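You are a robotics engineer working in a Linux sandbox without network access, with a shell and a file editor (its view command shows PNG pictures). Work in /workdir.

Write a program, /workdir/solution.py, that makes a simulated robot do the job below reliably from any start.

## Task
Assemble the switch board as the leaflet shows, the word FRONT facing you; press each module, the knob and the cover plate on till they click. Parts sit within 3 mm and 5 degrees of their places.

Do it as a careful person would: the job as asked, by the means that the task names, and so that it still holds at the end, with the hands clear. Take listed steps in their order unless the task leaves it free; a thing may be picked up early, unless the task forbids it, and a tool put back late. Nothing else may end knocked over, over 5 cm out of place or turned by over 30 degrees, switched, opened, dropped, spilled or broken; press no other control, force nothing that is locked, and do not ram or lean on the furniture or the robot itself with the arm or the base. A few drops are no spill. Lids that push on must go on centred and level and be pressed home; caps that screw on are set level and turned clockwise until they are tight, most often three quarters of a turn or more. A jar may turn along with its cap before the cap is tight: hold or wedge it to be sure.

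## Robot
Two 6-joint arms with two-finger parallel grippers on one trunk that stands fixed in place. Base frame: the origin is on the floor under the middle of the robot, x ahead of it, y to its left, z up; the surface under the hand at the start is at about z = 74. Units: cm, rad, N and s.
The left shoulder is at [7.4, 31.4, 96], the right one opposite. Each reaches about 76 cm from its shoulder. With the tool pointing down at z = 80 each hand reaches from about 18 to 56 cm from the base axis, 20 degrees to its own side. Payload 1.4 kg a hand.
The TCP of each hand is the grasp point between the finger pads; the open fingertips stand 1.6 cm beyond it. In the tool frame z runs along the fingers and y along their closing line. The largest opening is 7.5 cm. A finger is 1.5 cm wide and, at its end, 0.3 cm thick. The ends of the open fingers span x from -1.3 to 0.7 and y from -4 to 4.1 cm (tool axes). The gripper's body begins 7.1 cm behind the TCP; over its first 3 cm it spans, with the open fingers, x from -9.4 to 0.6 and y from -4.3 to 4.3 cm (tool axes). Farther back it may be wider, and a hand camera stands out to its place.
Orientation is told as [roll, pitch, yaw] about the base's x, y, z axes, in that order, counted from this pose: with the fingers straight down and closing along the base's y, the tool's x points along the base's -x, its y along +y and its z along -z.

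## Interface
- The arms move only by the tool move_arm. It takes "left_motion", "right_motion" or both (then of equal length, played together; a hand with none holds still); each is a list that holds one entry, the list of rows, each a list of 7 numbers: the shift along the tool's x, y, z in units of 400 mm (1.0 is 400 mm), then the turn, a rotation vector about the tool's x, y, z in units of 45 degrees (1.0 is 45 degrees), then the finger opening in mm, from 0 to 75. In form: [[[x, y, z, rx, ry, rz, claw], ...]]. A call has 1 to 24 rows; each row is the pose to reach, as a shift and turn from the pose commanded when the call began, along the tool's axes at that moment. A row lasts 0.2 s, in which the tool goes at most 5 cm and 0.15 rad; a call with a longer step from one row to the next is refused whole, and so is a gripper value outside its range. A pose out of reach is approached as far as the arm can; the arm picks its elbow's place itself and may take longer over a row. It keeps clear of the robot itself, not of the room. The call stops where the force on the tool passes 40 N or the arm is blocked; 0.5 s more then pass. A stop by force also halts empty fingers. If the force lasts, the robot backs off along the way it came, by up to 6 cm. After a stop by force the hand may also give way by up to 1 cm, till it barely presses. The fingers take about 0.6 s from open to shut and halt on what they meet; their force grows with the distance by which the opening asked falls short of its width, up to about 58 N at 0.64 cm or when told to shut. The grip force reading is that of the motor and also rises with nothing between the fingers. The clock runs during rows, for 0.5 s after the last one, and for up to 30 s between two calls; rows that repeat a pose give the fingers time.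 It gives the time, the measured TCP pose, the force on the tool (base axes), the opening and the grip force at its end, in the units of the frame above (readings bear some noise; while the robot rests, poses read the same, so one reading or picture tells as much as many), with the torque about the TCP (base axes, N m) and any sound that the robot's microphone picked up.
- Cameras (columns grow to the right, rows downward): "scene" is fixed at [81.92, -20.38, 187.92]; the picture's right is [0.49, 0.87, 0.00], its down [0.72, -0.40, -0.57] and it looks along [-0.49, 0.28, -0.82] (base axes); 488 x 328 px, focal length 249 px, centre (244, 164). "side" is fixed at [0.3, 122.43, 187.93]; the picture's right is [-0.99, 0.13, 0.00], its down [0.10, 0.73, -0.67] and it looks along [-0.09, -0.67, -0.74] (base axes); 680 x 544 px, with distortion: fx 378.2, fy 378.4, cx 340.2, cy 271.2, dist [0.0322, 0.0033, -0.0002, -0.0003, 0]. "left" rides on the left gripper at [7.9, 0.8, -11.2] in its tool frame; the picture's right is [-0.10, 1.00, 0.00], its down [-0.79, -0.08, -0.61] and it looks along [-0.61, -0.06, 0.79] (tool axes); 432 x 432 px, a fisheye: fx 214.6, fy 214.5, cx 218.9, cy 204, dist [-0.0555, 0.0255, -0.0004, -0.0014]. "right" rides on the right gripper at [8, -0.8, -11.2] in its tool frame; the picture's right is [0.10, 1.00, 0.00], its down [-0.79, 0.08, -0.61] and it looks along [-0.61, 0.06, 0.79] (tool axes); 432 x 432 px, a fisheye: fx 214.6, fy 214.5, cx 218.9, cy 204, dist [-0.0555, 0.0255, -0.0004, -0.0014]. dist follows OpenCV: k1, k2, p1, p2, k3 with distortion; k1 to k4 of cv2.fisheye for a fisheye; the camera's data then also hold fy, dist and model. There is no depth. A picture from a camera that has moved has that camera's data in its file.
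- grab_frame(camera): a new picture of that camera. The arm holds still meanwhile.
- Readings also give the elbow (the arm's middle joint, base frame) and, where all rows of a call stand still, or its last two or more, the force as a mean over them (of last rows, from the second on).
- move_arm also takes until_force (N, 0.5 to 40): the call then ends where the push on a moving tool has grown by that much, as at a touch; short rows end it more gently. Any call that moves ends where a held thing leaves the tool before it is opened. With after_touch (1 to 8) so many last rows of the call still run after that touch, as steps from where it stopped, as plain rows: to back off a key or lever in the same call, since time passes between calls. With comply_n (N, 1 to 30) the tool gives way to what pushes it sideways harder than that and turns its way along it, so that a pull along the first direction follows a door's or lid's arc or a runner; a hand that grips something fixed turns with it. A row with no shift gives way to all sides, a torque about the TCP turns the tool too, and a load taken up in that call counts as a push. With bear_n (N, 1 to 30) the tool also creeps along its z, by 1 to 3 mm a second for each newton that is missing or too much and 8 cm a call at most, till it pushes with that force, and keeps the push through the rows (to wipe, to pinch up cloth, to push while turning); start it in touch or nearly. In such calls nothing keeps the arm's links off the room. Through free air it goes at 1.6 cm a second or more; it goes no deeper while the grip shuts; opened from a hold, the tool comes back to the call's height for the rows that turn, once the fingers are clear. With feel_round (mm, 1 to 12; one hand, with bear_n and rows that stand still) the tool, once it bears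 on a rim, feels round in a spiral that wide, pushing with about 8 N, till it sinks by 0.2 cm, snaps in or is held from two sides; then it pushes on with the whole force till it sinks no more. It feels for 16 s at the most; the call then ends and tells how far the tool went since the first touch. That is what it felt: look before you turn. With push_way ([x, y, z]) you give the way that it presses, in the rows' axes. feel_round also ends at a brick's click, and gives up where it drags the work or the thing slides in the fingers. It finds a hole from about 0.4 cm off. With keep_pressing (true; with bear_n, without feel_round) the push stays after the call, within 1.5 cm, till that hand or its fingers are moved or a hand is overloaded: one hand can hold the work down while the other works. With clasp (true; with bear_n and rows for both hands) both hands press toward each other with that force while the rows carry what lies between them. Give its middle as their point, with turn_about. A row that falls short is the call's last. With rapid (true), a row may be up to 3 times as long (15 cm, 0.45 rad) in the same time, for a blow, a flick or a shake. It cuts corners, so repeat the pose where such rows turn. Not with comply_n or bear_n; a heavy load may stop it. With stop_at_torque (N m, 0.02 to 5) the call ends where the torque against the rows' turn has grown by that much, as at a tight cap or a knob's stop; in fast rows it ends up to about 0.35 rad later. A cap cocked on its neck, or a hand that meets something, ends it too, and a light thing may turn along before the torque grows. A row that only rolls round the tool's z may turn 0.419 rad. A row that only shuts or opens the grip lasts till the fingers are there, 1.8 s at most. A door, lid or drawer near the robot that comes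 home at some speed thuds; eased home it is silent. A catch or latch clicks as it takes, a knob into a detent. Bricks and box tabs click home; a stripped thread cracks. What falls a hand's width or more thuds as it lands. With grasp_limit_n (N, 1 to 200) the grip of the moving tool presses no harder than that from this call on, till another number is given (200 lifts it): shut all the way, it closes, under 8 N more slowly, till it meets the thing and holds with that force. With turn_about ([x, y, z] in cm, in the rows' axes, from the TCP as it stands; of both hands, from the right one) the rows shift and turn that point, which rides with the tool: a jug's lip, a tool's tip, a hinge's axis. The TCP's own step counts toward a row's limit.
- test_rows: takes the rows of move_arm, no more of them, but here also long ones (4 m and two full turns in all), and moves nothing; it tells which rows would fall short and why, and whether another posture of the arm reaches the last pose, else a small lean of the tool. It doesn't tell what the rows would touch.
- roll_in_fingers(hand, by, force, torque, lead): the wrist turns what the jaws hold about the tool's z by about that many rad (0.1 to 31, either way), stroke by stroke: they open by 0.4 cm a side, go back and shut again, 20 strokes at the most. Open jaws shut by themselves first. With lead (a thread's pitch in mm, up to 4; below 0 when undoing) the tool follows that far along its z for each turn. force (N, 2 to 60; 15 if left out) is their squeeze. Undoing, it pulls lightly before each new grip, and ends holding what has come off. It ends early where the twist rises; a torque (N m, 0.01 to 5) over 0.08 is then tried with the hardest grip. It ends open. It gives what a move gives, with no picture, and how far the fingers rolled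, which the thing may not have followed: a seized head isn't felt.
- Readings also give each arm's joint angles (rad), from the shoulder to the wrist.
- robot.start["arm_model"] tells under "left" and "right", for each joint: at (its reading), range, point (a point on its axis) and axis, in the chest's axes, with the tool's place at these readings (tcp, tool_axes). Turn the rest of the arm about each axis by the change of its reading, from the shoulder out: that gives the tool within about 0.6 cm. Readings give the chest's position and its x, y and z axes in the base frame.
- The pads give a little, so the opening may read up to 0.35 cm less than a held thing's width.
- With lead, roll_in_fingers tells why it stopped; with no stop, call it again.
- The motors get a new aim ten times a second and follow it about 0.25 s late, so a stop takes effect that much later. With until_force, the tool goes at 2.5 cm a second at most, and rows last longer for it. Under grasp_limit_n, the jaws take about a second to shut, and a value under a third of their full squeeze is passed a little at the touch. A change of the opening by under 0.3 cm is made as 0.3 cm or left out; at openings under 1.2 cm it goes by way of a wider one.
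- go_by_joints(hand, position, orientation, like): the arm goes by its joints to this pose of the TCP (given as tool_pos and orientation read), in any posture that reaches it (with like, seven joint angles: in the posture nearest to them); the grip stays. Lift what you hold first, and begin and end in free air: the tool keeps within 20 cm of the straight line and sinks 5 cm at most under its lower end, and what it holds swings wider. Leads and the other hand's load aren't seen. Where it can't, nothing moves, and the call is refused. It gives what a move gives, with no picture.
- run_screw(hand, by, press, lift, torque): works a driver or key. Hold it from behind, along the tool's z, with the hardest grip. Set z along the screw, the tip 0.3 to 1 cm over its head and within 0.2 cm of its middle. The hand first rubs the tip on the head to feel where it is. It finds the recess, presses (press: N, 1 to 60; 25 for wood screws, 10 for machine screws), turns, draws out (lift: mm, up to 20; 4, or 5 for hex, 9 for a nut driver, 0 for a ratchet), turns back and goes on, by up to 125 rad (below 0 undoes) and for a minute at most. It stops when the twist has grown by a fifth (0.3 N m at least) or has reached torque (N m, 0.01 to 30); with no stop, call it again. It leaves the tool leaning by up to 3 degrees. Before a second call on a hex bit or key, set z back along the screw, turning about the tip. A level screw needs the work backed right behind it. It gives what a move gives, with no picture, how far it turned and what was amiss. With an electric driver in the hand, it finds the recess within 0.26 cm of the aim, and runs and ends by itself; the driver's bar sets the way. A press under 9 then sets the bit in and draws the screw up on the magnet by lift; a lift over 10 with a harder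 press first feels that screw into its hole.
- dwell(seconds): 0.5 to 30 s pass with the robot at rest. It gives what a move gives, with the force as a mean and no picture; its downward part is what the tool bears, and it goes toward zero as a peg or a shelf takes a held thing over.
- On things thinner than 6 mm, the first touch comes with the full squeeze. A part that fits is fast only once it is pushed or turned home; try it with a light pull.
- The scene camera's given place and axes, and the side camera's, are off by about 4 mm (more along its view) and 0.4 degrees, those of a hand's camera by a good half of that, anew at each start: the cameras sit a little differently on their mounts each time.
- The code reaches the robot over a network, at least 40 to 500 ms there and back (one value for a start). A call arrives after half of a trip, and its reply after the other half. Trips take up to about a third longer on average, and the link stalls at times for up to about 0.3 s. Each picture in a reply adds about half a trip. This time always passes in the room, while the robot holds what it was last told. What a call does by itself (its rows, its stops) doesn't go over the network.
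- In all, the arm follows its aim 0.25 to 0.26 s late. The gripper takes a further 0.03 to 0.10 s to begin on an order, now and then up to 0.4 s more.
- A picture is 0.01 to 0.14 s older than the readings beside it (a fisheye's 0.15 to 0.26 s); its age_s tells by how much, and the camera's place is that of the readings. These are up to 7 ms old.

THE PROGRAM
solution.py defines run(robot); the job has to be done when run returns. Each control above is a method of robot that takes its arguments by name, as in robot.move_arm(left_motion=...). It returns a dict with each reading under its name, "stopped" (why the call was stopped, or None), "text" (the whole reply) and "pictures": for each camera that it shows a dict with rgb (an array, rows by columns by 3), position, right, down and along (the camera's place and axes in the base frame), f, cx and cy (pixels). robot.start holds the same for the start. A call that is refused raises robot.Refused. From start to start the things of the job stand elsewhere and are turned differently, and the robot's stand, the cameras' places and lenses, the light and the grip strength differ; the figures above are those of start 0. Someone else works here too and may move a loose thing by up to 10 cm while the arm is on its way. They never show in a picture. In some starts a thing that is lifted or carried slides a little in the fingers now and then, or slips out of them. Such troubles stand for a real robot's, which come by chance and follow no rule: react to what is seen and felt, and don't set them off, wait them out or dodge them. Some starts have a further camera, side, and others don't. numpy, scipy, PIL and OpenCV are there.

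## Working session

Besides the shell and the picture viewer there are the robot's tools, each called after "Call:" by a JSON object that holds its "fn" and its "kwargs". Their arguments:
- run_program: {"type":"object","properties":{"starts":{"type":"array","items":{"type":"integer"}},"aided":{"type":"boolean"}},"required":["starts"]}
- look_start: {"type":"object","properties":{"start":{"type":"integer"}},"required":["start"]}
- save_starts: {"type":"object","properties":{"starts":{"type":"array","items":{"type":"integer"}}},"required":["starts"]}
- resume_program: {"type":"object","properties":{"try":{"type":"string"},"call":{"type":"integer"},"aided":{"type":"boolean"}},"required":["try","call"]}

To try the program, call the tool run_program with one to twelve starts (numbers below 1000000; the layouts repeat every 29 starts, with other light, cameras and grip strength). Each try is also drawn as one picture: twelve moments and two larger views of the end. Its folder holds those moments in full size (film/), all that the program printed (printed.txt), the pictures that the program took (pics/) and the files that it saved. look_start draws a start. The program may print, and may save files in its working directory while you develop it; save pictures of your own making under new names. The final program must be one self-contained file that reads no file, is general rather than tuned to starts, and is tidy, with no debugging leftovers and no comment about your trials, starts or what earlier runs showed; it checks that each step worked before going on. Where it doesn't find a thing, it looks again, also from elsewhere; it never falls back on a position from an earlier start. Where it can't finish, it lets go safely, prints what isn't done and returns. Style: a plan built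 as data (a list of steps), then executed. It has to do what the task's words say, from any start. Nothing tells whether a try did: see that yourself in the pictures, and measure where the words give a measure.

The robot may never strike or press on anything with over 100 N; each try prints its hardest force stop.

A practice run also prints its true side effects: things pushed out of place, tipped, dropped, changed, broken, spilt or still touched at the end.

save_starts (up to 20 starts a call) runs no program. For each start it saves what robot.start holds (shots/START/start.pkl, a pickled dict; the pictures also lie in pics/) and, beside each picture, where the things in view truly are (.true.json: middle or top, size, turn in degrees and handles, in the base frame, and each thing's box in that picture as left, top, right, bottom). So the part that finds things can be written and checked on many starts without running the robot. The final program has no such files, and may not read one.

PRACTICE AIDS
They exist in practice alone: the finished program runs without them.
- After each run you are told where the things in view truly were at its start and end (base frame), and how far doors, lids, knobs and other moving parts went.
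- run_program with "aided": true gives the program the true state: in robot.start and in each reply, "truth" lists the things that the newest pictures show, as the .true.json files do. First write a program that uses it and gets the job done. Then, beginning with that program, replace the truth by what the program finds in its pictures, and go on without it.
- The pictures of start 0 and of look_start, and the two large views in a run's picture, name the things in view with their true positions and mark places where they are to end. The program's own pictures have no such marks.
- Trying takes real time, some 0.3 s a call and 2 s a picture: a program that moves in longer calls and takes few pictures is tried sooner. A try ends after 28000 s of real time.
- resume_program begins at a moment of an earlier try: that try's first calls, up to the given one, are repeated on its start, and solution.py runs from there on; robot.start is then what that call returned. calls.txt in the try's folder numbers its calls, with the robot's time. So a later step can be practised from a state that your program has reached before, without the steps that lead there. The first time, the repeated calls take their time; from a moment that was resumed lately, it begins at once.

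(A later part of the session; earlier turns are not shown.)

View /workdir/v/a.png

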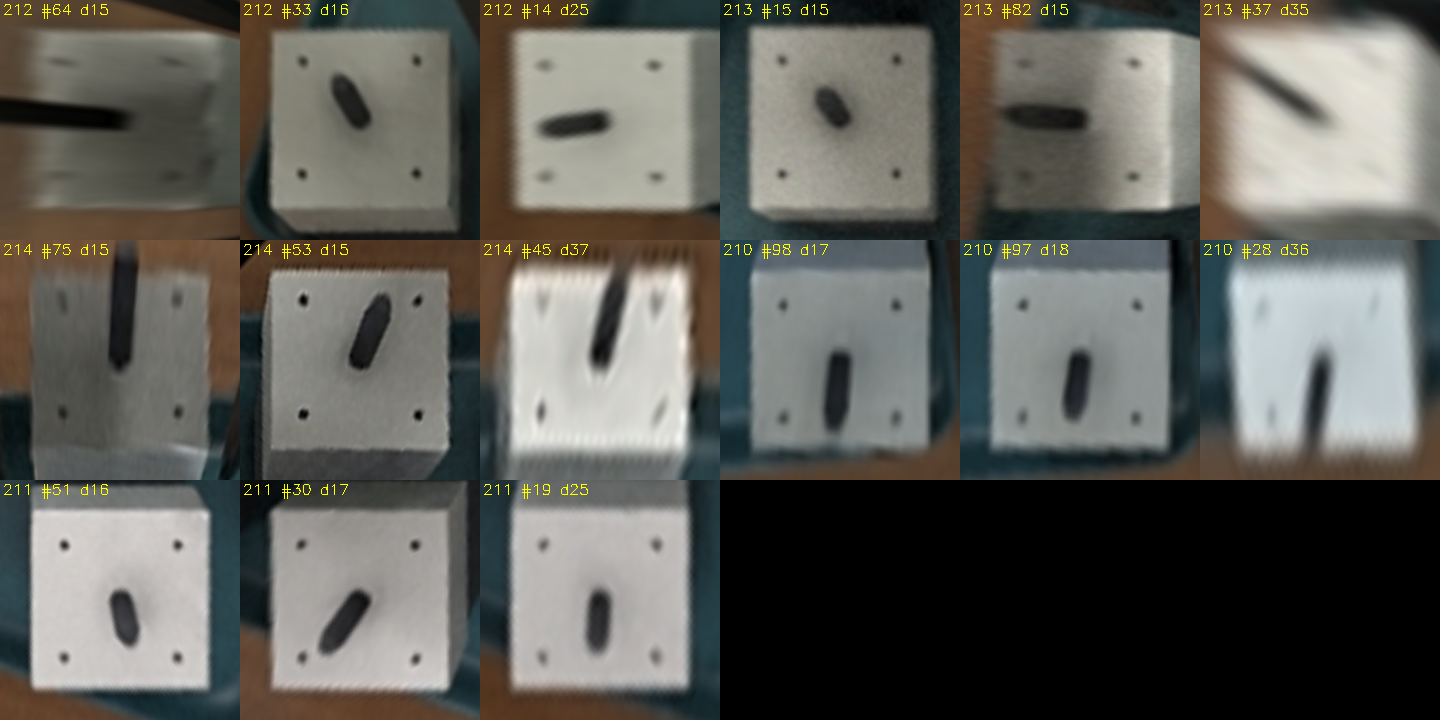

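```bash
cd /workdir && wc -l src/*.py && cat src/b_parts.py src/c2_find.py
```

```text
  100 src/a_geometry.py
  172 src/b_parts.py
  163 src/c0_view.py
   89 src/c1_fit.py
  206 src/c2_find.py
   62 src/d0_kinematics.py
  172 src/d1_arm.py
  161 src/e_grasp.py
  155 src/f0_watch.py
  161 src/f1_bench.py
  235 src/g_job.py
 1676 total

# ---------------------------------------------------------------- the things of the job

WHITE, RED, GREEN, BLACK, DARK, CREAM, SHADE, TEAL, BROWN, WOOD = range(10)
Solid = namedtuple("Solid", "low high paint round")
Grip = namedtuple("Grip", "point axis width depths")


@dataclass(eq=False)
class Kind:
    name: str
    shape: "Shape"
    rests: list
    symmetry: int
    grips: list
    usual_rests: int = 1


def box(width, length, bottom, top, paint, x=0.0, y=0.0):
    return Solid((x - width / 2, y - length / 2, bottom), (x + width / 2, y + length / 2, top), paint, False)


def disc(diameter, bottom, top, paint, x=0.0, y=0.0):
    return box(diameter, diameter, bottom, top, paint, x, y)._replace(round=True)


def outline(solid, spacing):
    """Points along a solid's edges, with the edges' directions."""
    low, high = np.array(solid.low), np.array(solid.high)
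    levels = (high[2],) if high[2] - low[2] < 0.05 else (low[2], high[2])
    if solid.round:
        radius = (high[0] - low[0]) / 2
        angles = np.linspace(0, 2 * math.pi, max(8, int(7 * radius / spacing)), endpoint=False)
        ring = np.c_[np.cos(angles), np.sin(angles), 0 * angles]
        return np.vstack([np.c_[radius * ring + [*(low + high)[:2] / 2, z], np.cross(Z, ring)] for z in levels])
    lines = []
    for axis in range(len(levels) + 1):
        spans = [(low[0], high[0]), (low[1], high[1]), levels]
        count = max(1, int((high[axis] - low[axis]) / spacing))
        spans[axis] = low[axis] + (high[axis] - low[axis]) * (np.arange(count) + 0.5) / count
        points = np.stack(np.meshgrid(*spans), -1).reshape(-1, 3)
        lines.append(np.c_[points, np.tile(np.eye(3)[axis], (len(points), 1))])
    return np.vstack(lines)


class Shape:
    """A rigid thing made of boxes and upright cylinders; SHADE patches stand for holes."""

    def __init__(self, solids, spacing=0.25, bulk=None):
        self.solids, self.bulk = solids, Shape(bulk) if bulk else self
        self.low, self.high, self.paint, self.round = (np.array(column) for column in zip(*solids))
        self.bounds = np.array([self.low.min(0), self.high.max(0)])
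        self.middle = self.bounds.mean(0)
        self.radius = np.linalg.norm(self.bounds[1] - self.middle)
        self.points, self.tangents = np.hsplit(np.vstack([outline(solid, spacing) for solid in solids]), 2)

    def cast(self, origin, rays):
        """Where rays first meet the shape: the distance, the solid and the axis of the face."""
        rays = np.where(np.abs(rays) < 1e-9, 1e-9, rays)
        a, b = ((corner - origin).T[:, :, None] / rays.T[:, None] for corner in (self.low, self.high))
        enter, leave = np.minimum(a, b), np.maximum(a, b)
        for index in np.flatnonzero(self.round):
            offset = (origin - (self.low[index] + self.high[index]) / 2)[:2]
            radius = (self.high[index, 0] - self.low[index, 0]) / 2
            level, along = (rays[:, :2] ** 2).sum(1), rays[:, :2] @ offset
            root = along ** 2 - level * (offset @ offset - radius ** 2)
            half = np.where(root > 0, np.sqrt(np.abs(root)), -1.0)
            enter[:2, index], leave[:2, index] = (-along - half) / level, (-along + half) / level
        near = enter.max(0)
        near = np.where((near < leave.min(0)) & (near > 0), near, np.inf)
        solid, ray = near.argmin(0), np.arange(len(rays))
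        return near[solid, ray], solid, enter[:, solid, ray].argmax(0)

    def distance(self, points):
        """How far points lie outside the shape."""
        half = (self.high - self.low) / 2
        beyond = np.abs(points[..., None, :] - self.low - half) - half
        radial = np.linalg.norm((beyond + half)[..., self.round, :2], axis=-1) - half[self.round, 0]
        beyond[..., self.round, :2] = np.stack([radial, np.minimum(radial, 0)], -1)
        outside = np.linalg.norm(np.maximum(beyond, 0), axis=-1) + np.minimum(beyond.max(-1), 0)
        holes = self.paint == SHADE
        in_hole = -beyond[..., holes, :2].max(-1).min(-1, initial=np.inf)
        return np.maximum(outside[..., ~holes].min(-1), in_hole)


TABLE = 74.0
PITCH, BACK_ROW, FRONT_ROW = 2.25, 3.85, -3.85
FRAME_TOP, BODY, HEAD_TOP, KNOB_TOP, COVER_TOP = 4.0, 2.2, 3.25, 1.7, 0.8
TRAY_FLOOR, RAILS, SHAFT = 0.4, 2.2, 0.95
SLOTS = [(-2.5, BACK_ROW, 1), (-1.5, BACK_ROW, 1), (-0.5, BACK_ROW, 1), (0.5, BACK_ROW, 1), (2, BACK_ROW, 2),
         (-2.5, FRONT_ROW, 1), (-1.5, FRONT_ROW, 1), (0, FRONT_ROW, 2), (1.5, FRONT_ROW, 1), (2.5, FRONT_ROW, 1)]
UPRIGHT, ON_SIDE, ON_END, ON_HEAD = np.eye(3), about(Y, 85), about(X, 83.5), about(Y, 180)


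def module_kind(name, pitches, paint, marks=(), symmetry=2):
    width, middle = pitches * PITCH - 0.06, (BODY + HEAD_TOP) / 2
    solids = [box(pitches * PITCH - 0.45, 4.0, 0, BODY, DARK), box(width, 4.5, BODY, HEAD_TOP, paint), *marks]
    grips = [Grip((0, 0, middle), Y, 4.5, (0.55, -0.1)), Grip((0, 0, middle), X, width, (0.55,)),
             Grip((0, 0, HEAD_TOP / 2), Z, HEAD_TOP + 0.1, (0.5, -0.1))]
    rests = [UPRIGHT, ON_SIDE, ON_SIDE.T, ON_END, ON_END.T, ON_HEAD]
    return Kind(name, Shape(solids, bulk=[box(width, 4.5, 0, HEAD_TOP + 0.1, DARK), *marks]), rests, symmetry, grips,
                3 if pitches == 1 else 1)


def knob_kind():
    solids = [disc(2.7, 0, KNOB_TOP, BLACK), disc(1.6, KNOB_TOP, KNOB_TOP + 0.01, WHITE)]
    grips = [Grip((0, 0, KNOB_TOP / 2), about(Z, angle) @ Y, 2.7, (0.3, -0.2, -0.55)) for angle in range(0, 180, 15)]
    grips.append(Grip((0, 0, KNOB_TOP / 2), Z, KNOB_TOP, (0.5,)))
    return Kind("knob", Shape(solids), [UPRIGHT, about(Y, 90), ON_HEAD], 24, grips)


def frame_kind():
    solids = [box(17, 15.2, 0, FRAME_TOP, CREAM)]
    solids += [box(pitches * PITCH - 0.3, 4.12, FRAME_TOP, FRAME_TOP + 0.01, SHADE, column * PITCH, row)
               for column, row, pitches in SLOTS]
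    grips = [Grip((0, -6.76, 3.2), Y, 1.69, (0.3,)), Grip((4.5, 6.76, 3.2), Y, 1.69, (0.3,))]
    grips += [Grip((x, row, 3.2), X, 1.9, (0.3,)) for x in (-7.55, 7.55) for row in (BACK_ROW, FRONT_ROW)]
    return Kind("frame", Shape(solids, 0.4), [UPRIGHT], 1, grips)


def cover_kind():
    solids = [box(2.41, 17, 0, COVER_TOP, BROWN, x) for x in (-8.19, 8.19)] + [box(14, 2.88, 0, COVER_TOP, BROWN)]
    solids += [box(14, 2.22, 0, COVER_TOP, BROWN, 0, y) for y in (-7.39, 7.39)]
    grips = [Grip((0, 0, COVER_TOP / 2), Y, 2.88, (0.1,))]
    grips += [Grip((x, row, COVER_TOP / 2), X, 2.41, (0.1,)) for x in (-8.19, 8.19) for row in (BACK_ROW, FRONT_ROW)]
    return Kind("cover", Shape(solids, 0.4), [UPRIGHT], 2, grips)


def tray_kind(name, width, length):
    solids = [box(width - 0.7, length - 0.7, 0, TRAY_FLOOR, TEAL)]
    solids += [box(0.35, length - 2, 0, 1.4, TEAL, side * (width - 0.35) / 2) for side in (-1, 1)]
    solids += [box(width - 2, 0.35, 0, 1.4, TEAL, 0, side * (length - 0.35) / 2) for side in (-1, 1)]
    return Kind(name, Shape(solids, 0.9), [UPRIGHT], 4 if width == length else 2, [])


WHITE_SWITCH = module_kind("white switch", 1, WHITE)
RED_SWITCH = module_kind("red switch", 1, RED)
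PILOT_LIGHT = module_kind("pilot light", 1, GREEN)
BLANK = module_kind("blank", 1, BLACK)
REGULATOR = module_kind("fan regulator", 2, WHITE, [disc(0.55, HEAD_TOP, 4.3, DARK)])
OUTLET = module_kind("outlet", 2, WHITE, [disc(size, HEAD_TOP, HEAD_TOP + 0.01, DARK, x, y) for size, x, y in
                                          ((0.7, 0, 1.17), (0.5, -0.95, -0.87), (0.5, 0.95, -0.87))], 1)
KNOB, FRAME, COVER = knob_kind(), frame_kind(), cover_kind()
MODULE_TRAY, COVER_TRAY = tray_kind("module tray", 27, 25), tray_kind("cover tray", 25, 25)
TRAYS, SQUARE_MODULES = [MODULE_TRAY, COVER_TRAY], [REGULATOR, OUTLET]
PARTS = [WHITE_SWITCH, RED_SWITCH, PILOT_LIGHT, BLANK, REGULATOR, OUTLET, KNOB]

RESTING = (0.8, 0.8, 0.03, 0.003, 0.003, 0.15)
IN_HAND = (0.025, 0.15, 0.3, 0.02, 0.08, 0.02)
ANYHOW = (0.5, 0.5, 0.8, 0.06, 0.06, 0.1)
TUMBLED = (2.0, 2.0, 1.0, 0.12, 0.12, 0.15)
ANYWHERE = (4.0, 4.0, 0.03, 0.003, 0.003, 0.3)


class Thing:
    """A thing, where it is taken to be, and how far a picture may change that (cm, rad)."""

    def __init__(self, kind, place=None, slack=RESTING, shape=None):
        self.kind, self.pose, self.slack, self.shape = kind, place, slack, shape or kind.shape

    def at(self, place):
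        return Thing(self.kind, place, self.slack, self.shape)

    @property
    def middle(self):
        return apply(self.pose, self.shape.middle)


def resting(kind, rotation, spot, floor):
    """The pose of a thing that lies on a floor with its middle over a spot."""
    middle = rotation @ kind.shape.middle
    return pose(rotation, (spot[0] - middle[0], spot[1] - middle[1], floor - (kind.shape.points @ rotation[2]).min()))

# ---------------------------------------------------------------- finding things

Search = namedtuple("Search", "kinds paints height cell span step")
SEARCHES = [Search(TRAYS, [TEAL], 0.6, 0.5, 8, 4), Search([FRAME], [CREAM], FRAME_TOP, 0.35, 6, 5),
            Search([COVER], [BROWN], COVER_TOP, 0.35, 6, 4),
            Search(PARTS, [WHITE, RED, GREEN, BLACK, DARK], 1.6, 0.17, 2.4, 15)]
LEAST_SUPPORT = {**dict.fromkeys(PARTS, 0.38), **dict.fromkeys(TRAYS, 0.03), BLANK: 0.24, KNOB: 0.24, COVER: 0.3, FRAME: 0.44}
SEARCH_FOR = {kind: search for search in SEARCHES for kind in search.kinds}
WORK_AREA = np.array([(18, -58), (72, 56)])
HAND_KNOWN = np.eye(6) * 1e-10
WIDE_FIT, CLOSE_FIT = (14, 10, 6, 4, 3, 2.5), (6, 4, 3, 2.5)


def support(view, things, others=()):
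    """For each thing: how many points of its edges should show, and how well the picture bears them out."""
    edges = visible_edges(view, things, others)
    worth = find_edges(view, edges, 2)[1] if len(edges.owner) else []
    counts = np.bincount(edges.owner, minlength=len(things))
    return counts, np.bincount(edges.owner, worth, len(things)) / np.maximum(counts, 1)


def gain(view, thing, others):
    """How much better a thing explains the pixels that it covers than what would be there without it; and their count."""
    outline_pixels = view.pixels(apply(thing.pose, thing.shape.points))
    low, high = np.clip([outline_pixels.min(0) - 1, outline_pixels.max(0) + 2], 0, len(view.free)).astype(int)
    stride = 1 + int((high - low).max() / 70)
    pixels = np.mgrid[low[0]:high[0]:stride, low[1]:high[1]:stride].reshape(2, -1).T
    gains, behind = view.gains(pixels, others)
    distance, _, paint, _ = view.cast([thing], view.rays(pixels))
    shown = np.flatnonzero((distance < behind) & view.shows(pixels))
    return gains[shown, paint[shown]].sum() * stride ** 2, len(shown) * stride ** 2


def rating(view, thing, others):
    """How well a thing fits the picture, and whether that is good enough to believe in it."""
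    (total, area), (_, (supported,)) = gain(view, thing, others), support(view, [thing], others)
    usual = any(rest[2] @ thing.pose[2, :3] > 0.9 for rest in thing.kind.rests[:thing.kind.usual_rests])
    believable = total > 0.6 * area and supported > LEAST_SUPPORT[thing.kind] + (0.07 if usual else 0.12)
    return max(total, 0) * (supported + 0.1) * (1 if usual else 0.75), believable


def bases_under(spot, things):
    """The trays and the frame, as far as they lie under a spot, each under its kind."""
    return {thing.kind: thing for thing in things if thing.kind in (FRAME, *TRAYS) and thing.slack is not IN_HAND and
            np.less(np.abs(apply(inverse(thing.pose), (*spot[:2], thing.pose[2, 3]))[:2]), thing.shape.bounds[1, :2]).all()}


def floor_under(spot, kind, others):
    """The height of what a thing would rest on at a spot."""
    bases = bases_under(spot, others) if kind in (COVER, *PARTS) else {}
    if FRAME in bases:
        shape, local = bases[FRAME].shape, apply(inverse(bases[FRAME].pose), (*spot[:2], TABLE))
        near = np.maximum(shape.low - local, local - shape.high)[:, :2].max(1) < 0.3 * kind.shape.radius
        return TABLE + shape.high[near & ~shape.round, 2].max()
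    return TABLE + max((TRAY_FLOOR if base is MODULE_TRAY else RAILS for base in bases), default=0)


def slack_at(thing, others):
    """A thing lies flat, unless it has come to lie on the board."""
    return ANYHOW if thing.kind in (COVER, *PARTS) and FRAME in bases_under(thing.middle, others) else RESTING


def ways_of_lying(kind):
    """The rests that differ in look, and for each the turn after which the outline repeats."""
    period = 90 if kind in SQUARE_MODULES else 360 // kind.symmetry
    return [(rest, period if abs(rest[2, 2]) > 0.9 else 360) for rest in kind.rests if rest[2, :2].sum() < 0.1]


def guesses(view, search, models, others, spot):
    """Slide each model over the picture round a spot, in all its ways of lying; the best fits come first."""
    floor = floor_under(spot, models[0].kind, others)
    inner = int(1.25 * max(model.shape.radius for model in models) / search.cell) + 3
    slide = int(search.span / search.cell)
    steps = search.cell * np.arange(-inner - slide, inner + slide + 1)
    grid = np.stack(np.meshgrid(spot[0] + steps, spot[1] + steps, floor + search.height), -1)[:, :, 0]
    gains, distance = view.gains(view.pixels(grid).reshape(-1, 2), others)
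    hidden = distance.reshape(grid.shape[:2]) < np.linalg.norm(grid - view.camera[:3, 3], axis=2) - 1.5
    gains = np.ascontiguousarray(gains.T.reshape(-1, *hidden.shape) * ~hidden)
    rays = unit(apply(inverse(view.camera), grid[slide:-slide, slide:-slide].reshape(-1, 3)))
    found = []
    for model in models:
        for rest, period in ways_of_lying(model.kind):
            for yaw in range(0, period, search.step):
                guess = model.at(resting(model.kind, about(Z, yaw) @ rest, spot, floor))
                _, who, paint, _ = (column.reshape(2 * inner + 1, -1) for column in view.cast([guess], rays))
                totals = sum(cv2.matchTemplate(gains[one], np.float32((paint == one) & (who == 0)), cv2.TM_CCORR)
                             for one in np.unique(paint[who == 0]))
                _, total, _, place = cv2.minMaxLoc(totals)
                guess.pose = shifted(guess.pose, search.cell * (np.r_[place, slide] - slide))
                found.append((total, guess))
    return [guess for _, guess in sorted(found, key=lambda entry: -entry[0])]


def twins(thing):
    """The poses in which a thing looks the same."""
    count = 4 if thing.kind is REGULATOR else thing.kind.symmetry
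    return [thing.pose @ pose(about(Z, 360 * n / count)) for n in range(count)]


def alike(a, b):
    """Whether two guesses come to the same thing in much the same pose."""
    return a.kind is b.kind and any(np.less(apart(twin, b.pose), (1.5, 25)).all() for twin in twins(a))


def mark_contrast(view, thing):
    """How dark the faintest of the marks on a module's face is against its surroundings."""
    marks = (thing.shape.low + thing.shape.high)[2:] * (0.5, 0.5, 0) + HEAD_TOP * Z
    ring = np.array([about(Z, angle) @ X for angle in range(0, 360, 45)])
    inside, around = (sample(view.image, view.pixels(apply(thing.pose, marks[:, None] + radius * ring))).mean(2)
                      for radius in (0.13, 0.7))
    return (1 - inside.min(1) / (1 + np.median(around, axis=1))).min()


def by_its_marks(view, thing):
    """A square module as what its face shows it to be."""
    if thing.kind not in SQUARE_MODULES or thing.pose[2, 2] < 0.9:
        return thing
    variants = [Thing(OUTLET, thing.pose @ pose(about(Z, yaw))) for yaw in range(0, 360, 90)]
    variants.append(max((Thing(REGULATOR, variant.pose) for variant in variants), key=lambda one: one.pose[0, 1]))
    return max(variants, key=lambda variant: mark_contrast(view, variant))


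def recognise(view, models, others, spot, tries=8):
    """The thing that lies at a spot, or None."""
    tried, rated = [], []
    for guess in guesses(view, SEARCH_FOR[models[0].kind], models, others, spot):
        if any(alike(guess, other) for other in tried):
            continue
        tried.append(guess.at(guess.pose))
        guess.pose = resting(guess.kind, guess.pose[:3, :3], guess.middle, floor_under(guess.middle, guess.kind, others))
        guess.slack = slack_at(guess, others)
        fit(view, [guess], HAND_KNOWN, CLOSE_FIT, others)
        rated.append((*rating(view, guess, others), guess))
        if len(tried) == tries:
            break
    _, believable, best = max(rated, key=lambda entry: entry[0])
    return by_its_marks(view, best) if believable else None


def fallen(view, thing, others):
    """A thing that has slipped from the hand, found by its outline alone; or None."""
    level, tries = about(Z, heading(thing.pose[:3, 0])), []
    for shift in itertools.product((-3.5, -1.7, 0, 1.7, 3.5), repeat=2):
        spot = thing.middle[:2] + shift
        guess = Thing(thing.kind, resting(thing.kind, level, spot, floor_under(spot, thing.kind, others)), TUMBLED)
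        fit(view, [guess], HAND_KNOWN, WIDE_FIT, others)
        (count,), (supported,) = support(view, [guess], others)
        tries.append((math.sqrt(count) * supported, supported, guess.pose))
    _, supported, place = max(tries, key=lambda entry: entry[0])
    return Thing(thing.kind, place, ANYHOW) if supported > 0.7 * LEAST_SUPPORT[thing.kind] else None


def odd_spots(view, search, things):
    """Where the picture has patches of the sought paints that the things don't account for; large ones first."""
    pixels = np.mgrid[0:view.free.shape[1]:2, 0:GRIPPER_ROW:2].T
    gains, distance = (column.reshape(*pixels.shape[:2], -1) for column in view.gains(pixels.reshape(-1, 2), things))
    descent = view.rays(pixels) @ view.camera[2, :3]
    behind = view.camera[2, 3] + np.minimum(distance, 1e3) * descent[..., None]
    places = view.on_level(pixels, np.clip(behind, TABLE, TABLE + FRAME_TOP) + search.height)
    distance = np.linalg.norm(places - view.camera[:3, 3], axis=2)
    odd = (gains[..., search.paints].max(2) > 2) & (distance < SIGHT)
    odd &= (places[..., :2] > WORK_AREA[0]).all(2) & (places[..., :2] < WORK_AREA[1]).all(2)
    odd = cv2.morphologyEx(odd.astype(np.uint8), cv2.MORPH_OPEN, np.ones((3, 3), np.uint8))
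    areas, points = (2 * distance[odd > 0] / view.focus[0]) ** 2, places[odd > 0]
    spots, radius = [], search.kinds[0].shape.radius
    while len(points):
        centres = points[::1 + len(points) // 400]
        near = np.linalg.norm(centres[:, None] - points, axis=2) < 0.75 * radius
        best = near[(near @ areas).argmax()]
        if areas[best].sum() < 0.25 * radius ** 2:
            break
        spots.append(np.average(points[best], 0, areas[best]))
        left = np.linalg.norm(points - spots[-1], axis=1) > radius
        areas, points = areas[left], points[left]
    return spots


def align(view, things, others, hand_spread, wide):
    """Fit the hand and the things to a picture; where that fails from afar, start anew from other poses of the hand.

    Things that the picture doesn't bear out stay as they were and are returned, with the hand's new spread."""
    tool, poses, tries = view.tool, [thing.pose for thing in things], []
    reaches = WIDE_FIT if wide else CLOSE_FIT

    def start_from(change):
        view.tool = nudged(tool, change)
        for thing, place in zip(things, poses):
            thing.pose = view.tool @ inverse(tool) @ place if thing.slack is IN_HAND else place

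    for shift in (0 * X, X, -X, Y, -Y) if wide else (0 * X,):
        change = np.r_[1.6 * shift, 0 * Z]
        start_from(change)
        spread = fit(view, things, hand_spread, reaches, others)
        counts, supports = support(view, things, others)
        weak = np.array([supported < LEAST_SUPPORT[thing.kind] and thing.slack is not IN_HAND
                         for thing, supported in zip(things, supports)])
        if not weak.any() and not tries:
            return [], spread
        tries.append((counts @ supports * (0.7 if tries else 1), change, weak))
        if counts @ weak < 0.4 * counts.sum():
            break
    _, change, weak = max(tries, key=lambda entry: entry[0])
    doubted, trusted = ([thing for thing, bad in zip(things, weak) if bad == which] for which in (True, False))
    start_from(change)
    return doubted, fit(view, trusted, hand_spread, reaches, [*others, *doubted]) if trusted else hand_spread
```

```bash
cd /workdir && cat src/g_job.py
```

```text
# ---------------------------------------------------------------- the job

Step = namedtuple("Step", "skill kind place")
Fitting = namedtuple("Fitting", "seat side proud top press_opening")
PRESS_FORCES = (10, 17, 22, 26, 30, 34, 38, 42, 46)
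FRONT_FACING = -90
ATTEMPTS = 6


def on_frame(x, y, height):
    return pose(None, (x, y, FRAME_TOP + height))


def set_frame(bench, step, tolerance=(2.0, 3.0)):
    """Bring the frame within easy reach of both hands, the word FRONT toward the robot."""
    frame = bench.find(FRAME)[0]
    goals = [pose(about(Z, FRONT_FACING), (min(bench.near_edge(y) - 8.8, 32), y, TABLE)) for y in (7, 5, 9, 3, 11)]
    goal = max(goals, key=lambda goal: (keeps_clear(frame.at(goal), bench.others(frame)), goal[0, 3] > 29))
    for _ in range(3):
        if np.less(apart(bench.find(FRAME)[0].pose, goal), tolerance).all():
            return
        bench.take(FRAME, [bench.left, bench.right], goal=goal)
    raise Trouble("the frame won't stay in its place")


def fetch(bench, kind, arms, depth):
    """Get a thing into the first arm's hand, held from straight above."""
    holds = last_holds(kind, depth)
    bench.take(kind, arms, last_holds=holds)
    nearest = min(holds, key=lambda hold: apart(hold.tool, inverse(bench.in_hand))[1])
    bench.in_hand = bench.in_hand @ nearest.tool @ inverse(holds[0].tool)


def hover(bench, arm, place):
    """Carry the held thing to a pose over the board, and make sure that the board is still there."""
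    for _ in range(3):
        planned = bench.find(FRAME)[0].pose
        bench.travel(arm, planned @ place @ inverse(bench.in_hand))
        view = bench.look(arm)
        if bench.known(FRAME) and support(view, [bench.board], bench.others(bench.board))[1][0] < 0.62:
            bench.identify(view, bench.board)
        if bench.known(FRAME) and np.less(apart(bench.board.pose, planned), (1.5, 6)).all():
            return
    raise Trouble("the frame keeps moving")


def seat_module(bench, step):
    """Set one corner of a module into its slot, lead it against the walls and stand it up."""
    arm, inward = bench.left, -np.sign(step.place[1, 3])
    corner = np.array(step.kind.shape.solids[0].high) * (1, inward, 0)

    def leaning(share, x, y, z):
        rotation = about(Y, (7 if step.kind in SQUARE_MODULES else 12) * share) @ about(X, -6 * inward * share)
        return step.place @ pose(rotation, corner + (0.075 + x, inward * (0.06 + y), BODY + z) - rotation @ corner)

    def tool(*where):
        return bench.board.pose @ leaning(*where) @ inverse(bench.in_hand)

    fetch(bench, step.kind, [arm, bench.right], 0.8)
    hover(bench, arm, leaning(1, -0.2, -0.4, 2.2))
    for push in (0.35, 0.5, 0.65):
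        arm.move(tool(1, -0.2, -0.4, 0.9))
        bench.look(arm, trust_grip=True)
        arm.go_on(tool(1, -0.2, -0.4, 0.25))
        bench.look(arm, trust_grip=True)
        arm.go_on(tool(1, -0.2, -0.4, -0.4), tool(1, push, push, -0.6), tool(0, push, push, -0.9), tool(0, -0.075, -0.06, -1.3),
                  pace=0.12)
        bench.look(arm, trust_grip=True)
        if sits(bench, bench.held, step):
            return let_go(bench, arm, 5.7)
        arm.rise(2.5)
        bench.look(arm)
    raise Trouble(f"the {step.kind.name} won't go into its slot")


def seat_knob(bench, step):
    """Lower the knob over the regulator's shaft with a slight shake."""
    arm = bench.left

    def tool(x, y, z):
        return bench.board.pose @ shifted(step.place, (x, y, SHAFT + z)) @ inverse(bench.in_hand)

    fetch(bench, KNOB, [arm, bench.right], 0.3)
    hover(bench, arm, shifted(step.place, (SHAFT + 2) * Z))
    for x, y in ((0, 0), (0.2, 0), (-0.2, 0), (0, 0.2), (0, -0.2)):
        for _ in range(2):
            arm.move(tool(x, y, 0.4), shake=0.8)
            bench.look(arm, trust_grip=True)
        arm.move(tool(x, y, -0.8), pace=0.1, shake=0.6)
        bench.look(arm, trust_grip=True)
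        if sits(bench, bench.held, step):
            return let_go(bench, arm, 4.2)
        arm.rise(1.5)
    raise Trouble("the knob won't go onto its shaft")


def seat_cover(bench, step):
    """Dip a corner of the cover past the modules, then its long side, lead it against them and let it tip home."""
    arm, corner = bench.right, np.array([-7.0, 6.3, 0])

    def tool(share, *shift):
        rotation = about(Y, -5 * share) @ about(X, -8)
        return bench.board.pose @ step.place @ pose(rotation, corner + shift - rotation @ corner) @ inverse(bench.in_hand)

    fetch(bench, COVER, [arm], 0.35)
    hover(bench, arm, shifted(step.place, 4.5 * Z))
    for _ in range(3):
        arm.move(tool(1, -0.3, 0.35, 3.0), shake=0.8)
        for height in (2.0, 1.5):
            bench.look(arm)
            arm.move(tool(1, -0.3, 0.35, height), shake=0.8, trail=arm.trail)
        bench.look(arm)
        sag = arm.trail
        for share, x, y in ((1, -0.3, 0.35), (1, 0.55, 0.35), (0, 0.5, 0.35), (0, 0.1, -0.7)):
            arm.move(tool(share, x, y, 0.5), pace=0.15, shake=0.7, trail=sag)
        bench.look(arm)
        if sits(bench, bench.held, step):
            let_go(bench, arm, 3.6)
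            bench.seated.pose = bench.board.pose @ shifted(step.place, 0.6 * Z)
            return
        arm.rise(2.5)
    raise Trouble("the cover won't go over the modules")


def off_place(bench, thing, step):
    """How far a thing is from its place on the board."""
    return (inverse(bench.board.pose @ step.place) @ thing.pose)[:3, 3]


def sits(bench, thing, step):
    """Whether a thing has sunk far enough into its place to be pressed home."""
    off, askew = off_place(bench, thing, step), min(apart(twin, bench.board.pose @ step.place)[1] for twin in twins(thing))
    return askew < 12 and np.abs(off[:2]).max() < 0.5 and off[2] < FITTINGS.get(step.kind, MODULE_FITTING).proud


def let_go(bench, arm, opening):
    bench.seated = bench.held
    bench.release(arm, opening)
    arm.rise(2.6)


def over_place(bench, step, x, y, z):
    """The pose of the tool that has the fingertips at a point near a step's place."""
    return bench.board.pose @ step.place @ pose(FINGERS_DOWN, (x, y, FINGERTIP + z))


def nudge_cover(bench, step):
    """Push a cover that is caught on the modules toward the middle, from each side in turn."""
    arm, half_turn = bench.left, pose(about(Z, 180))
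    arm.opening = 0
    for side, edge in ((-X, 11.0), (Y, 9.1), (X, 11.0), (-Y, 9.1)):
        above, beside, against = (over_place(bench, step, *(edge + distance) * side + height * Z) @ half_turn
                                  for distance, height in ((1.4, 4.5), (1.4, 0), (-0.8, 0)))
        bench.travel(arm, above)
        bench.look(arm)
        arm.move(beside, shake=0.5)
        arm.move(against, pace=0.1, shake=0.6)
        arm.move(beside, above)


def fit_on(bench, step):
    """Seat a thing on the board and press it on till it clicks; if it won't, see to it and try again."""
    fitting = FITTINGS.get(step.kind, MODULE_FITTING)
    arm, top = getattr(bench, fitting.side), fitting.top
    if not bench.clicked():
        with contextlib.suppress(Trouble):
            set_frame(bench, step, tolerance=(5.0, 7.0))
        bench.seated = next((thing for thing in bench.find(step.kind) if sits(bench, thing, step)), None)
        if bench.seated is None or bench.vain_presses > 1:
            bench.vain_presses = 0
            fitting.seat(bench, step)
        else:
            if step.kind is COVER and bench.vain_presses:
                nudge_cover(bench, step)
            bench.travel(arm, over_place(bench, step, 0, 0, top + 4))
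            bench.look(arm)
    if not bench.clicked():
        arm.set_fingers(fitting.press_opening)
        arm.move(over_place(bench, step, 0, 0, top + off_place(bench, bench.seated, step)[2] + 0.5), shake=0.5)
        arm.press(over_place(bench, step, 0, 0, top), PRESS_FORCES)
        arm.rise(4)
    if not bench.clicked():
        bench.vain_presses += 1
        bench.look(arm)
        raise Trouble(f"the {step.kind.name} did not click")
    bench.mount(bench.seated, step.place)
    bench.look(arm)


MODULE_FITTING = Fitting(seat_module, "left", BODY - 0.35, HEAD_TOP, 1.6)
FITTINGS = {KNOB: Fitting(seat_knob, "left", SHAFT - 0.3, KNOB_TOP, 1.0), COVER: Fitting(seat_cover, "right", 1.8, COVER_TOP, 1.0)}


def module(kind, slot):
    column, row, _ = SLOTS[slot]
    return Step(fit_on, kind, on_frame(column * PITCH, row, -BODY))


PLAN = [
    Step(set_frame, FRAME, None),
    module(WHITE_SWITCH, 0), module(WHITE_SWITCH, 1), module(BLANK, 2), module(WHITE_SWITCH, 3),
    module(REGULATOR, 4),
    module(PILOT_LIGHT, 5), module(RED_SWITCH, 6),
    module(OUTLET, 7),
    module(WHITE_SWITCH, 8), module(BLANK, 9),
    Step(fit_on, KNOB, on_frame(2 * PITCH, BACK_ROW, HEAD_TOP - BODY + 0.1)),
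    Step(fit_on, COVER, on_frame(0, 0, 0) @ pose(about(Z, 180))),
]


def carry_out(bench, step):
    """Try a step a few times; returns what went wrong last, or None."""
    for _ in range(ATTEMPTS):
        try:
            return step.skill(bench, step)
        except Trouble as trouble:
            problem = trouble
        with contextlib.suppress(Trouble):
            bench.recover()
    return problem


def run(robot):
    bench = Bench(robot, [step.kind for step in PLAN])
    with contextlib.suppress(Trouble):
        bench.survey(FIRST_LOOKOUTS)
    for number, step in enumerate(PLAN):
        if problem := carry_out(bench, step):
            print(f"Stopped, as {problem}. Not done:", ", ".join(left.kind.name for left in PLAN[number:]))
            break
    else:
        print("The switch board is assembled.")
    with contextlib.suppress(Trouble):
        bench.park(bench.busy or bench.left)
```

```bash
cd /workdir && cat src/f1_bench.py src/d1_arm.py
```

```text
# ---------------------------------------------------------------- handling things

def last_holds(kind, depth):
    """The holds from straight above in which a thing can be fitted."""
    hold = hold_of(kind.grips[0], 1, 0, depth)
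    return [hold._replace(tool=pose(about(Z, 360 * n / kind.symmetry)) @ hold.tool) for n in range(kind.symmetry)]


class Bench(Watch):
    """Takes things up and sets them down."""

    def __init__(self, robot, kinds):
        super().__init__(robot, kinds)
        self.way_back, self.misses, self.vain_presses = None, [], 0

    @property
    def board(self):
        if not self.known(FRAME):
            raise Trouble("the frame is not where it was")
        return self.known(FRAME)[0]

    def clicked(self):
        """Whether the thing that sits on the board has clicked since it was picked up."""
        return self.seated is not None and self.left.clicks + self.right.clicks > 0

    def near_edge(self, y):
        """How far out the table is free of trays, to either side of a y."""
        points = [apply(tray.pose, tray.shape.points) for tray in self.things if tray.kind in TRAYS]
        return min((x for x, side, _ in itertools.chain(*points) if abs(side - y) < 10), default=math.inf)

    def spots(self, kind):
        """Places on the table where a thing may be set down to be taken anew."""
        ys, distance = {FRAME: ((7, 13, 1, -4), 11), COVER: ((-28, -34), 11)}.get(kind, ((30, 37, 23, 44, 50), 8.5))
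        spots = [(min(self.near_edge(y) - distance, 34), y) for y in ys]
        spots += list(itertools.product((41, 48), (43, 50))) if kind in PARTS else []
        return [spot for spot in spots if not self.missing() or self.lost_at is None or reach2d(spot, self.lost_at) > 6]

    def plan(self, things, arms, levels, **ending):
        """The thing that is easiest to take and its first move, or None."""
        for margins in levels:
            routers = [Router(thing, self.others(thing), arms, margins, self.misses, **ending) for thing in things]
            for spot in (None, *self.spots(things[0].kind)):
                moves = [(router.thing, move) for router in routers if (move := router.first_move(spot))]
                if moves:
                    return max(moves, key=lambda entry: entry[1].merit)
        return None

    def make_room(self, thing, levels):
        """A part near a thing and the move that takes it out of the way, or None."""
        parts = [(thing.shape.distance(apply(inverse(thing.pose), part.middle)), part)
                 for part in self.others(thing) if part.kind in PARTS]
        for distance, part in sorted(parts, key=lambda entry: entry[0]):
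            for margins, spot in itertools.product(levels, self.spots(part.kind)[::-1]):
                if distance < 7 and reach2d(spot, thing.middle) > thing.shape.radius + 9:
                    router = Router(part, self.others(part), [self.left], margins, self.misses)
                    stations = [(station, 0) for rest in part.kind.rests for station in router.stations(rest, spot)]
                    if stations and (move := router.best_move(part.pose, stations)):
                        return part, move
        return None

    def take(self, kind, arms, **ending):
        """Move a thing on, grasp by grasp, till it rests at the goal or is held in one of the last holds."""
        if self.held:
            self.recover()
        for _ in range(8):
            things = self.find(kind)
            things = [thing for thing in things if FRAME in bases_under(thing.middle, self.things)] or things
            planned = (self.plan(things, arms, MARGINS, **ending) or self.make_room(things[0], MARGINS)
                       or self.plan(things, arms, GRAZING, **ending) or self.make_room(things[0], GRAZING))
            if not planned:
                self.survey(LOOKOUTS[:2])
                raise Trouble(f"there is no way to take the {kind.name}")
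            thing, move = planned
            if self.pick(thing, move):
                if move.target is None:
                    return
                self.put(move.arm, move.target, move.opening)
                if move.target is ending.get("goal"):
                    return
        raise Trouble(f"the {kind.name} could not be got hold of")

    def pick(self, thing, move):
        """Grasp a thing and lift it; tells whether that worked."""
        arm, planned, hold = move.arm, thing.pose, move.hold.tool

        def still_there():
            return thing in self.things and np.less(apart(thing.pose, planned), (1.2, 12)).all()

        arm.opening = move.opening
        self.travel(arm, shifted(planned @ hold, HOVER * Z))
        view = self.look(arm)
        if still_there():
            self.identify(view, thing)
        if not still_there():
            return False
        arm.move(shifted(thing.pose @ hold, 3.2 * Z))
        self.look(arm)
        if not still_there():
            arm.rise(HOVER)
            return False
        arm.go_on(thing.pose @ hold)
        self.look(arm)
        if apart(arm.tool, thing.pose @ hold)[0] > 0.25 and still_there():
            arm.move(thing.pose @ hold, shake=0.8)
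            self.look(arm)
        askew = difference(inverse(thing.pose @ hold) @ arm.tool, np.eye(4))
        arm.set_fingers(0)
        if abs(arm.gap + 0.06 - move.hold.width) > 0.22 or thing not in self.things:
            self.misses.append(arm.tool)
            arm.set_fingers(move.opening)
            arm.rise(HOVER)
            self.look(arm)
            return False
        self.in_hand = inverse(hold @ nudged(np.eye(4), askew * (1, 0, 1, 0, 1, 0)))
        self.held, self.way_back, self.seated, thing.slack = thing, (thing.pose, move.opening), None, IN_HAND
        self.left.clicks = self.right.clicks = 0
        arm.rise(HOVER)
        self.look(arm)
        return True

    def release(self, arm, opening):
        self.held.pose = arm.tool @ self.in_hand
        arm.ease_off()
        arm.set_fingers(opening)
        self.held.slack, self.held = ANYHOW, None

    def put(self, arm, place, opening):
        thing = self.held
        self.travel(arm, shifted(place, 3.5 * Z) @ inverse(self.in_hand))
        self.look(arm)
        if place is not self.way_back[0] and not keeps_clear(thing.at(place), self.others(thing), 0):
            raise Trouble(f"the place for the {thing.kind.name} is not free")
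        arm.move(shifted(place, -0.35 * Z) @ inverse(self.in_hand), pace=0.3)
        self.release(arm, opening)
        thing.pose = shifted(place, (thing.pose - place)[:3, 3] * (1, 1, 0))
        thing.slack = slack_at(thing, self.things)
        arm.rise(HOVER)
        self.look(arm)

    def mount(self, thing, place):
        """From now on a thing is a part of the board, at a place in the board's frame."""
        board, offset = self.board, place[:3, 3]
        solids = [solid for solid in board.shape.solids
                  if not (solid.paint == SHADE and np.all((offset > solid.low)[:2] & (offset < solid.high)[:2]))]
        solids += [solid._replace(low=offset + solid.low, high=offset + solid.high)
                   for solid in thing.shape.solids if offset[2] + solid.high[2] > FRAME_TOP + 0.1]
        board.shape = self.board_shape = Shape(solids, 0.35)
        self.things, self.seated = self.others(thing), None
        self.expected[thing.kind] -= 1
        self.misses, self.vain_presses = [], 0

    def recover(self):
        """After trouble: get the hand clear, and put back what it still holds."""
        arm = self.busy
        if arm:
            with contextlib.suppress(Trouble):
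                self.check_grip(arm)
            arm.rise(HOVER)
        if self.held:
            self.put(arm, *self.way_back)


class Trouble(Exception):
    """A step did not go as it should."""


WIDE_OPEN = 7.5
JOINT_STIFFNESS = np.array([80, 80, 80, 10, 10, 10])
JOINT_FRICTION = np.array([0.006, 0.012, -0.010, 0.009, -0.009, 0.009])
FADING = (1, 1, -0.85, -0.85, 0.65, 0.65, -0.45, -0.45, 0.25, 0)
POSTURE_ERROR = np.diag(np.square([0.25, 0.25, 0.25, 0.012, 0.012, 0.012]))
READING_ERRORS = np.diag(np.square([0.008, 0.009, 0.016, 0.056, 0.02, 0.033, 0.4, 0.4, 0.4]))


class Arm:
    """Moves one hand. Poses are true ones: the errors of the joints' readings are learnt from pictures."""

    def __init__(self, robot, side):
        self.robot, self.side, self.reply = robot, side, robot.start
        self.model = Kinematics(robot.start, side)
        self.aim, self.aim_is_sure, self.opening = self.reading, True, WIDE_OPEN
        picture = robot.start["pictures"][side]
        self.given_mount, self.wood = inverse(self.reading) @ camera_reading(picture), wood_tone(picture)
        self.asides = [View(picture, self.given_mount, self.reading, self.gap, self.wood).fingers_aside(self.gap)]
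        offsetting = np.eye(9)
        offsetting[6:, :6] = -self.model.chain(self.model.angles(pose(FINGERS_DOWN, (44, self.model.base[1], 85))))[1][:3]
        self.errors, self.errors_spread = np.zeros(9), offsetting @ READING_ERRORS @ offsetting.T
        self.local_error, self.clicks = None, 0

    @property
    def reading(self):
        rotation = Rotation.from_euler("xyz", self.reply[self.side + "_orientation"]).as_matrix()
        return pose(rotation @ FINGERS_DOWN, self.reply[self.side + "_tool_pos"])

    @property
    def gap(self):
        return self.reply[self.side + "_finger_gap"]

    @property
    def trail(self):
        """How far the joints stay behind their aim."""
        return self.model.angles(self.aim) - self.model.angles(self.reading)

    @property
    def mount(self):
        return shifted(self.given_mount, -np.median(self.asides) * Y)

    @property
    def tool(self):
        return self.true_pose(self.reading)

    def tool_at(self, angles):
        """The hand's true pose at some joint readings; the errors are six joints' offsets and a shift."""
        tool = shifted(self.model.tool(angles + self.errors[:6]), self.errors[6:])
        return tool if self.local_error is None else tool @ self.local_error

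    def true_pose(self, reading):
        return self.tool_at(self.model.angles(reading))

    def angles(self, tool):
        """The joint readings at which the hand truly has this pose."""
        tool = tool if self.local_error is None else tool @ inverse(self.local_error)
        return self.model.angles(shifted(tool, -self.errors[6:])) - self.errors[:6]

    def margin(self, tool):
        return self.model.margin(self.angles(tool))

    def listen(self, reply):
        self.clicks += bool(re.search("heard:.*(snap|click)", reply["text"]))
        return reply

    def view(self):
        picture = self.listen(self.robot.grab_frame(camera=self.side))["pictures"][self.side]
        tool = self.true_pose(camera_reading(picture) @ inverse(self.given_mount))
        view = View(picture, self.mount, tool, self.gap, self.wood)
        if self.opening == WIDE_OPEN:
            self.asides.append(np.median(self.asides) + view.fingers_aside(self.gap))
        return view

    def doubt(self, tool):
        """How unsure a pose of the hand is, and how that goes with the errors of the readings."""
        motion = np.c_[self.model.chain(self.angles(tool) + self.errors[:6])[1], np.eye(6, 3)]
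        shared = self.errors_spread @ motion.T * (self.local_error is None)
        return motion @ shared + POSTURE_ERROR, shared

    def learn(self, expected, found, spread):
        """Take in that a picture shows the hand at another pose than was expected."""
        angles, (before, shared) = self.angles(expected), self.doubt(expected)
        gain = shared @ np.linalg.inv(before)
        self.errors = self.errors + gain @ difference(found, expected)
        self.errors_spread = self.errors_spread - 0.7 * gain @ (before - spread) @ gain.T
        self.local_error = None
        self.local_error = inverse(self.tool_at(angles)) @ found

    def send(self, path):
        """Play joint angles as rows, one every 0.2 s."""
        for first in range(0, len(path), 24):
            places, rows = [self.model.tool(angles) for angles in path[first:first + 24]], []
            for place in places:
                step = inverse(self.aim) @ place
                rows.append([*step[:3, 3] / 40, *turn_vector(step[:3, :3]) / (math.pi / 4), 10 * self.opening])
            try:
                self.reply = self.listen(self.robot.move_arm(**{self.side + "_motion": [np.array(rows).tolist()]}))
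            except self.robot.Refused as refusal:
                raise Trouble(f"a move of the {self.side} arm was refused") from refusal
            self.aim = places[-1]
            if self.reply["stopped"] or "out of reach" in self.reply["text"]:
                self.aim, self.aim_is_sure = self.reading, False
                raise Trouble(f"the {self.side} arm was stopped short")

    def renew_aim(self):
        """After a stop, tell the robot outright where the hand is to be, as rows count from the commanded pose."""
        if not self.aim_is_sure:
            turns = Rotation.from_matrix(self.aim[:3, :3] @ FINGERS_DOWN).as_euler("xyz")
            with contextlib.suppress(self.robot.Refused):
                self.reply = self.robot.go_by_joints(hand=self.side, position=self.aim[:3, 3].tolist(),
                                                     orientation=turns.tolist(), like=self.reply[self.side + "_joint angles"])
                self.aim_is_sure = True

    def eased(self, waypoints, pace=1.0):
        """Rows that lead from the present aim through waypoints, starting and ending gently."""
        waypoints = np.array([self.model.angles(self.aim), *waypoints])
        places = [self.model.tool(angles) for angles in waypoints]
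        rows = [max(*np.divide(apart(a, b), (4.2, 7.2)), np.abs(change).max() / 0.15, 1e-6) / pace
                for a, b, change in zip(places, places[1:], np.diff(waypoints, axis=0))]
        progress = np.r_[0, np.cumsum(rows)]
        time = np.linspace(0, 1, math.ceil(1.5 * progress[-1]) + 2)[1:]
        wanted = progress[-1] * time ** 2 * (3 - 2 * time)
        return list(np.array([np.interp(wanted, progress, column) for column in waypoints.T]).T)

    def line(self, start, goal):
        """Joint angles along the straight way to a pose."""
        if self.margin(goal) < 0:
            raise Trouble(f"a pose is out of the {self.side} arm's reach")
        return [self.angles(blend(start, goal, share)) for share in (0.25, 0.5, 0.75, 1)]

    def move(self, *goals, pace=0.4, shake=0.0, trail=0.0):
        """Go straight from pose to pose, aiming off by a trail; a fading shake frees the joints from their friction."""
        starts = (self.tool_at(self.model.angles(self.aim) - trail), *goals)
        path = self.eased(np.vstack([self.line(start, goal) for start, goal in zip(starts, goals)]) + trail, pace)
        ending = FADING if shake else (0, 0)
        self.send(path + [path[-1] + shake * share * JOINT_FRICTION for share in ending])

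    def go_on(self, *goals, pace=0.3):
        self.move(*goals, pace=pace, trail=self.trail)

    def set_fingers(self, opening):
        self.opening = min(opening, WIDE_OPEN)
        self.send([self.model.angles(self.aim)] * 4)

    def rise(self, height):
        """Go straight up, as nearly as the joints' ranges allow."""
        start, goal = self.true_pose(self.aim), shifted(self.tool, height * Z)
        way = [self.angles(blend(start, goal, share)) for share in (0.25, 0.5, 0.75, 1)]
        path = self.eased(np.clip(way, *(self.model.limits + (0.02, -0.02)).T), 0.4)
        self.send(path + path[-1:] * 2)

    def ease_off(self):
        """Stay where the hand is, and press no more."""
        self.send(self.eased([self.model.angles(self.reading)], 0.5))

    def press(self, tool, forces):
        """Press straight down over a pose, harder and harder, till something clicks or the robot won't go on."""
        clicks = self.clicks
        with contextlib.suppress(Trouble):
            for force in forces:
                angles = self.angles(shifted(tool, (self.tool[2, 3] - tool[2, 3]) * Z))
                angles -= force * self.model.chain(angles)[1][2] / 100 / JOINT_STIFFNESS
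                self.send(self.eased([angles], 0.3) + [angles])
                if self.clicks > clicks:
                    break
        self.move(shifted(tool, (self.tool[2, 3] - tool[2, 3]) * Z))
```

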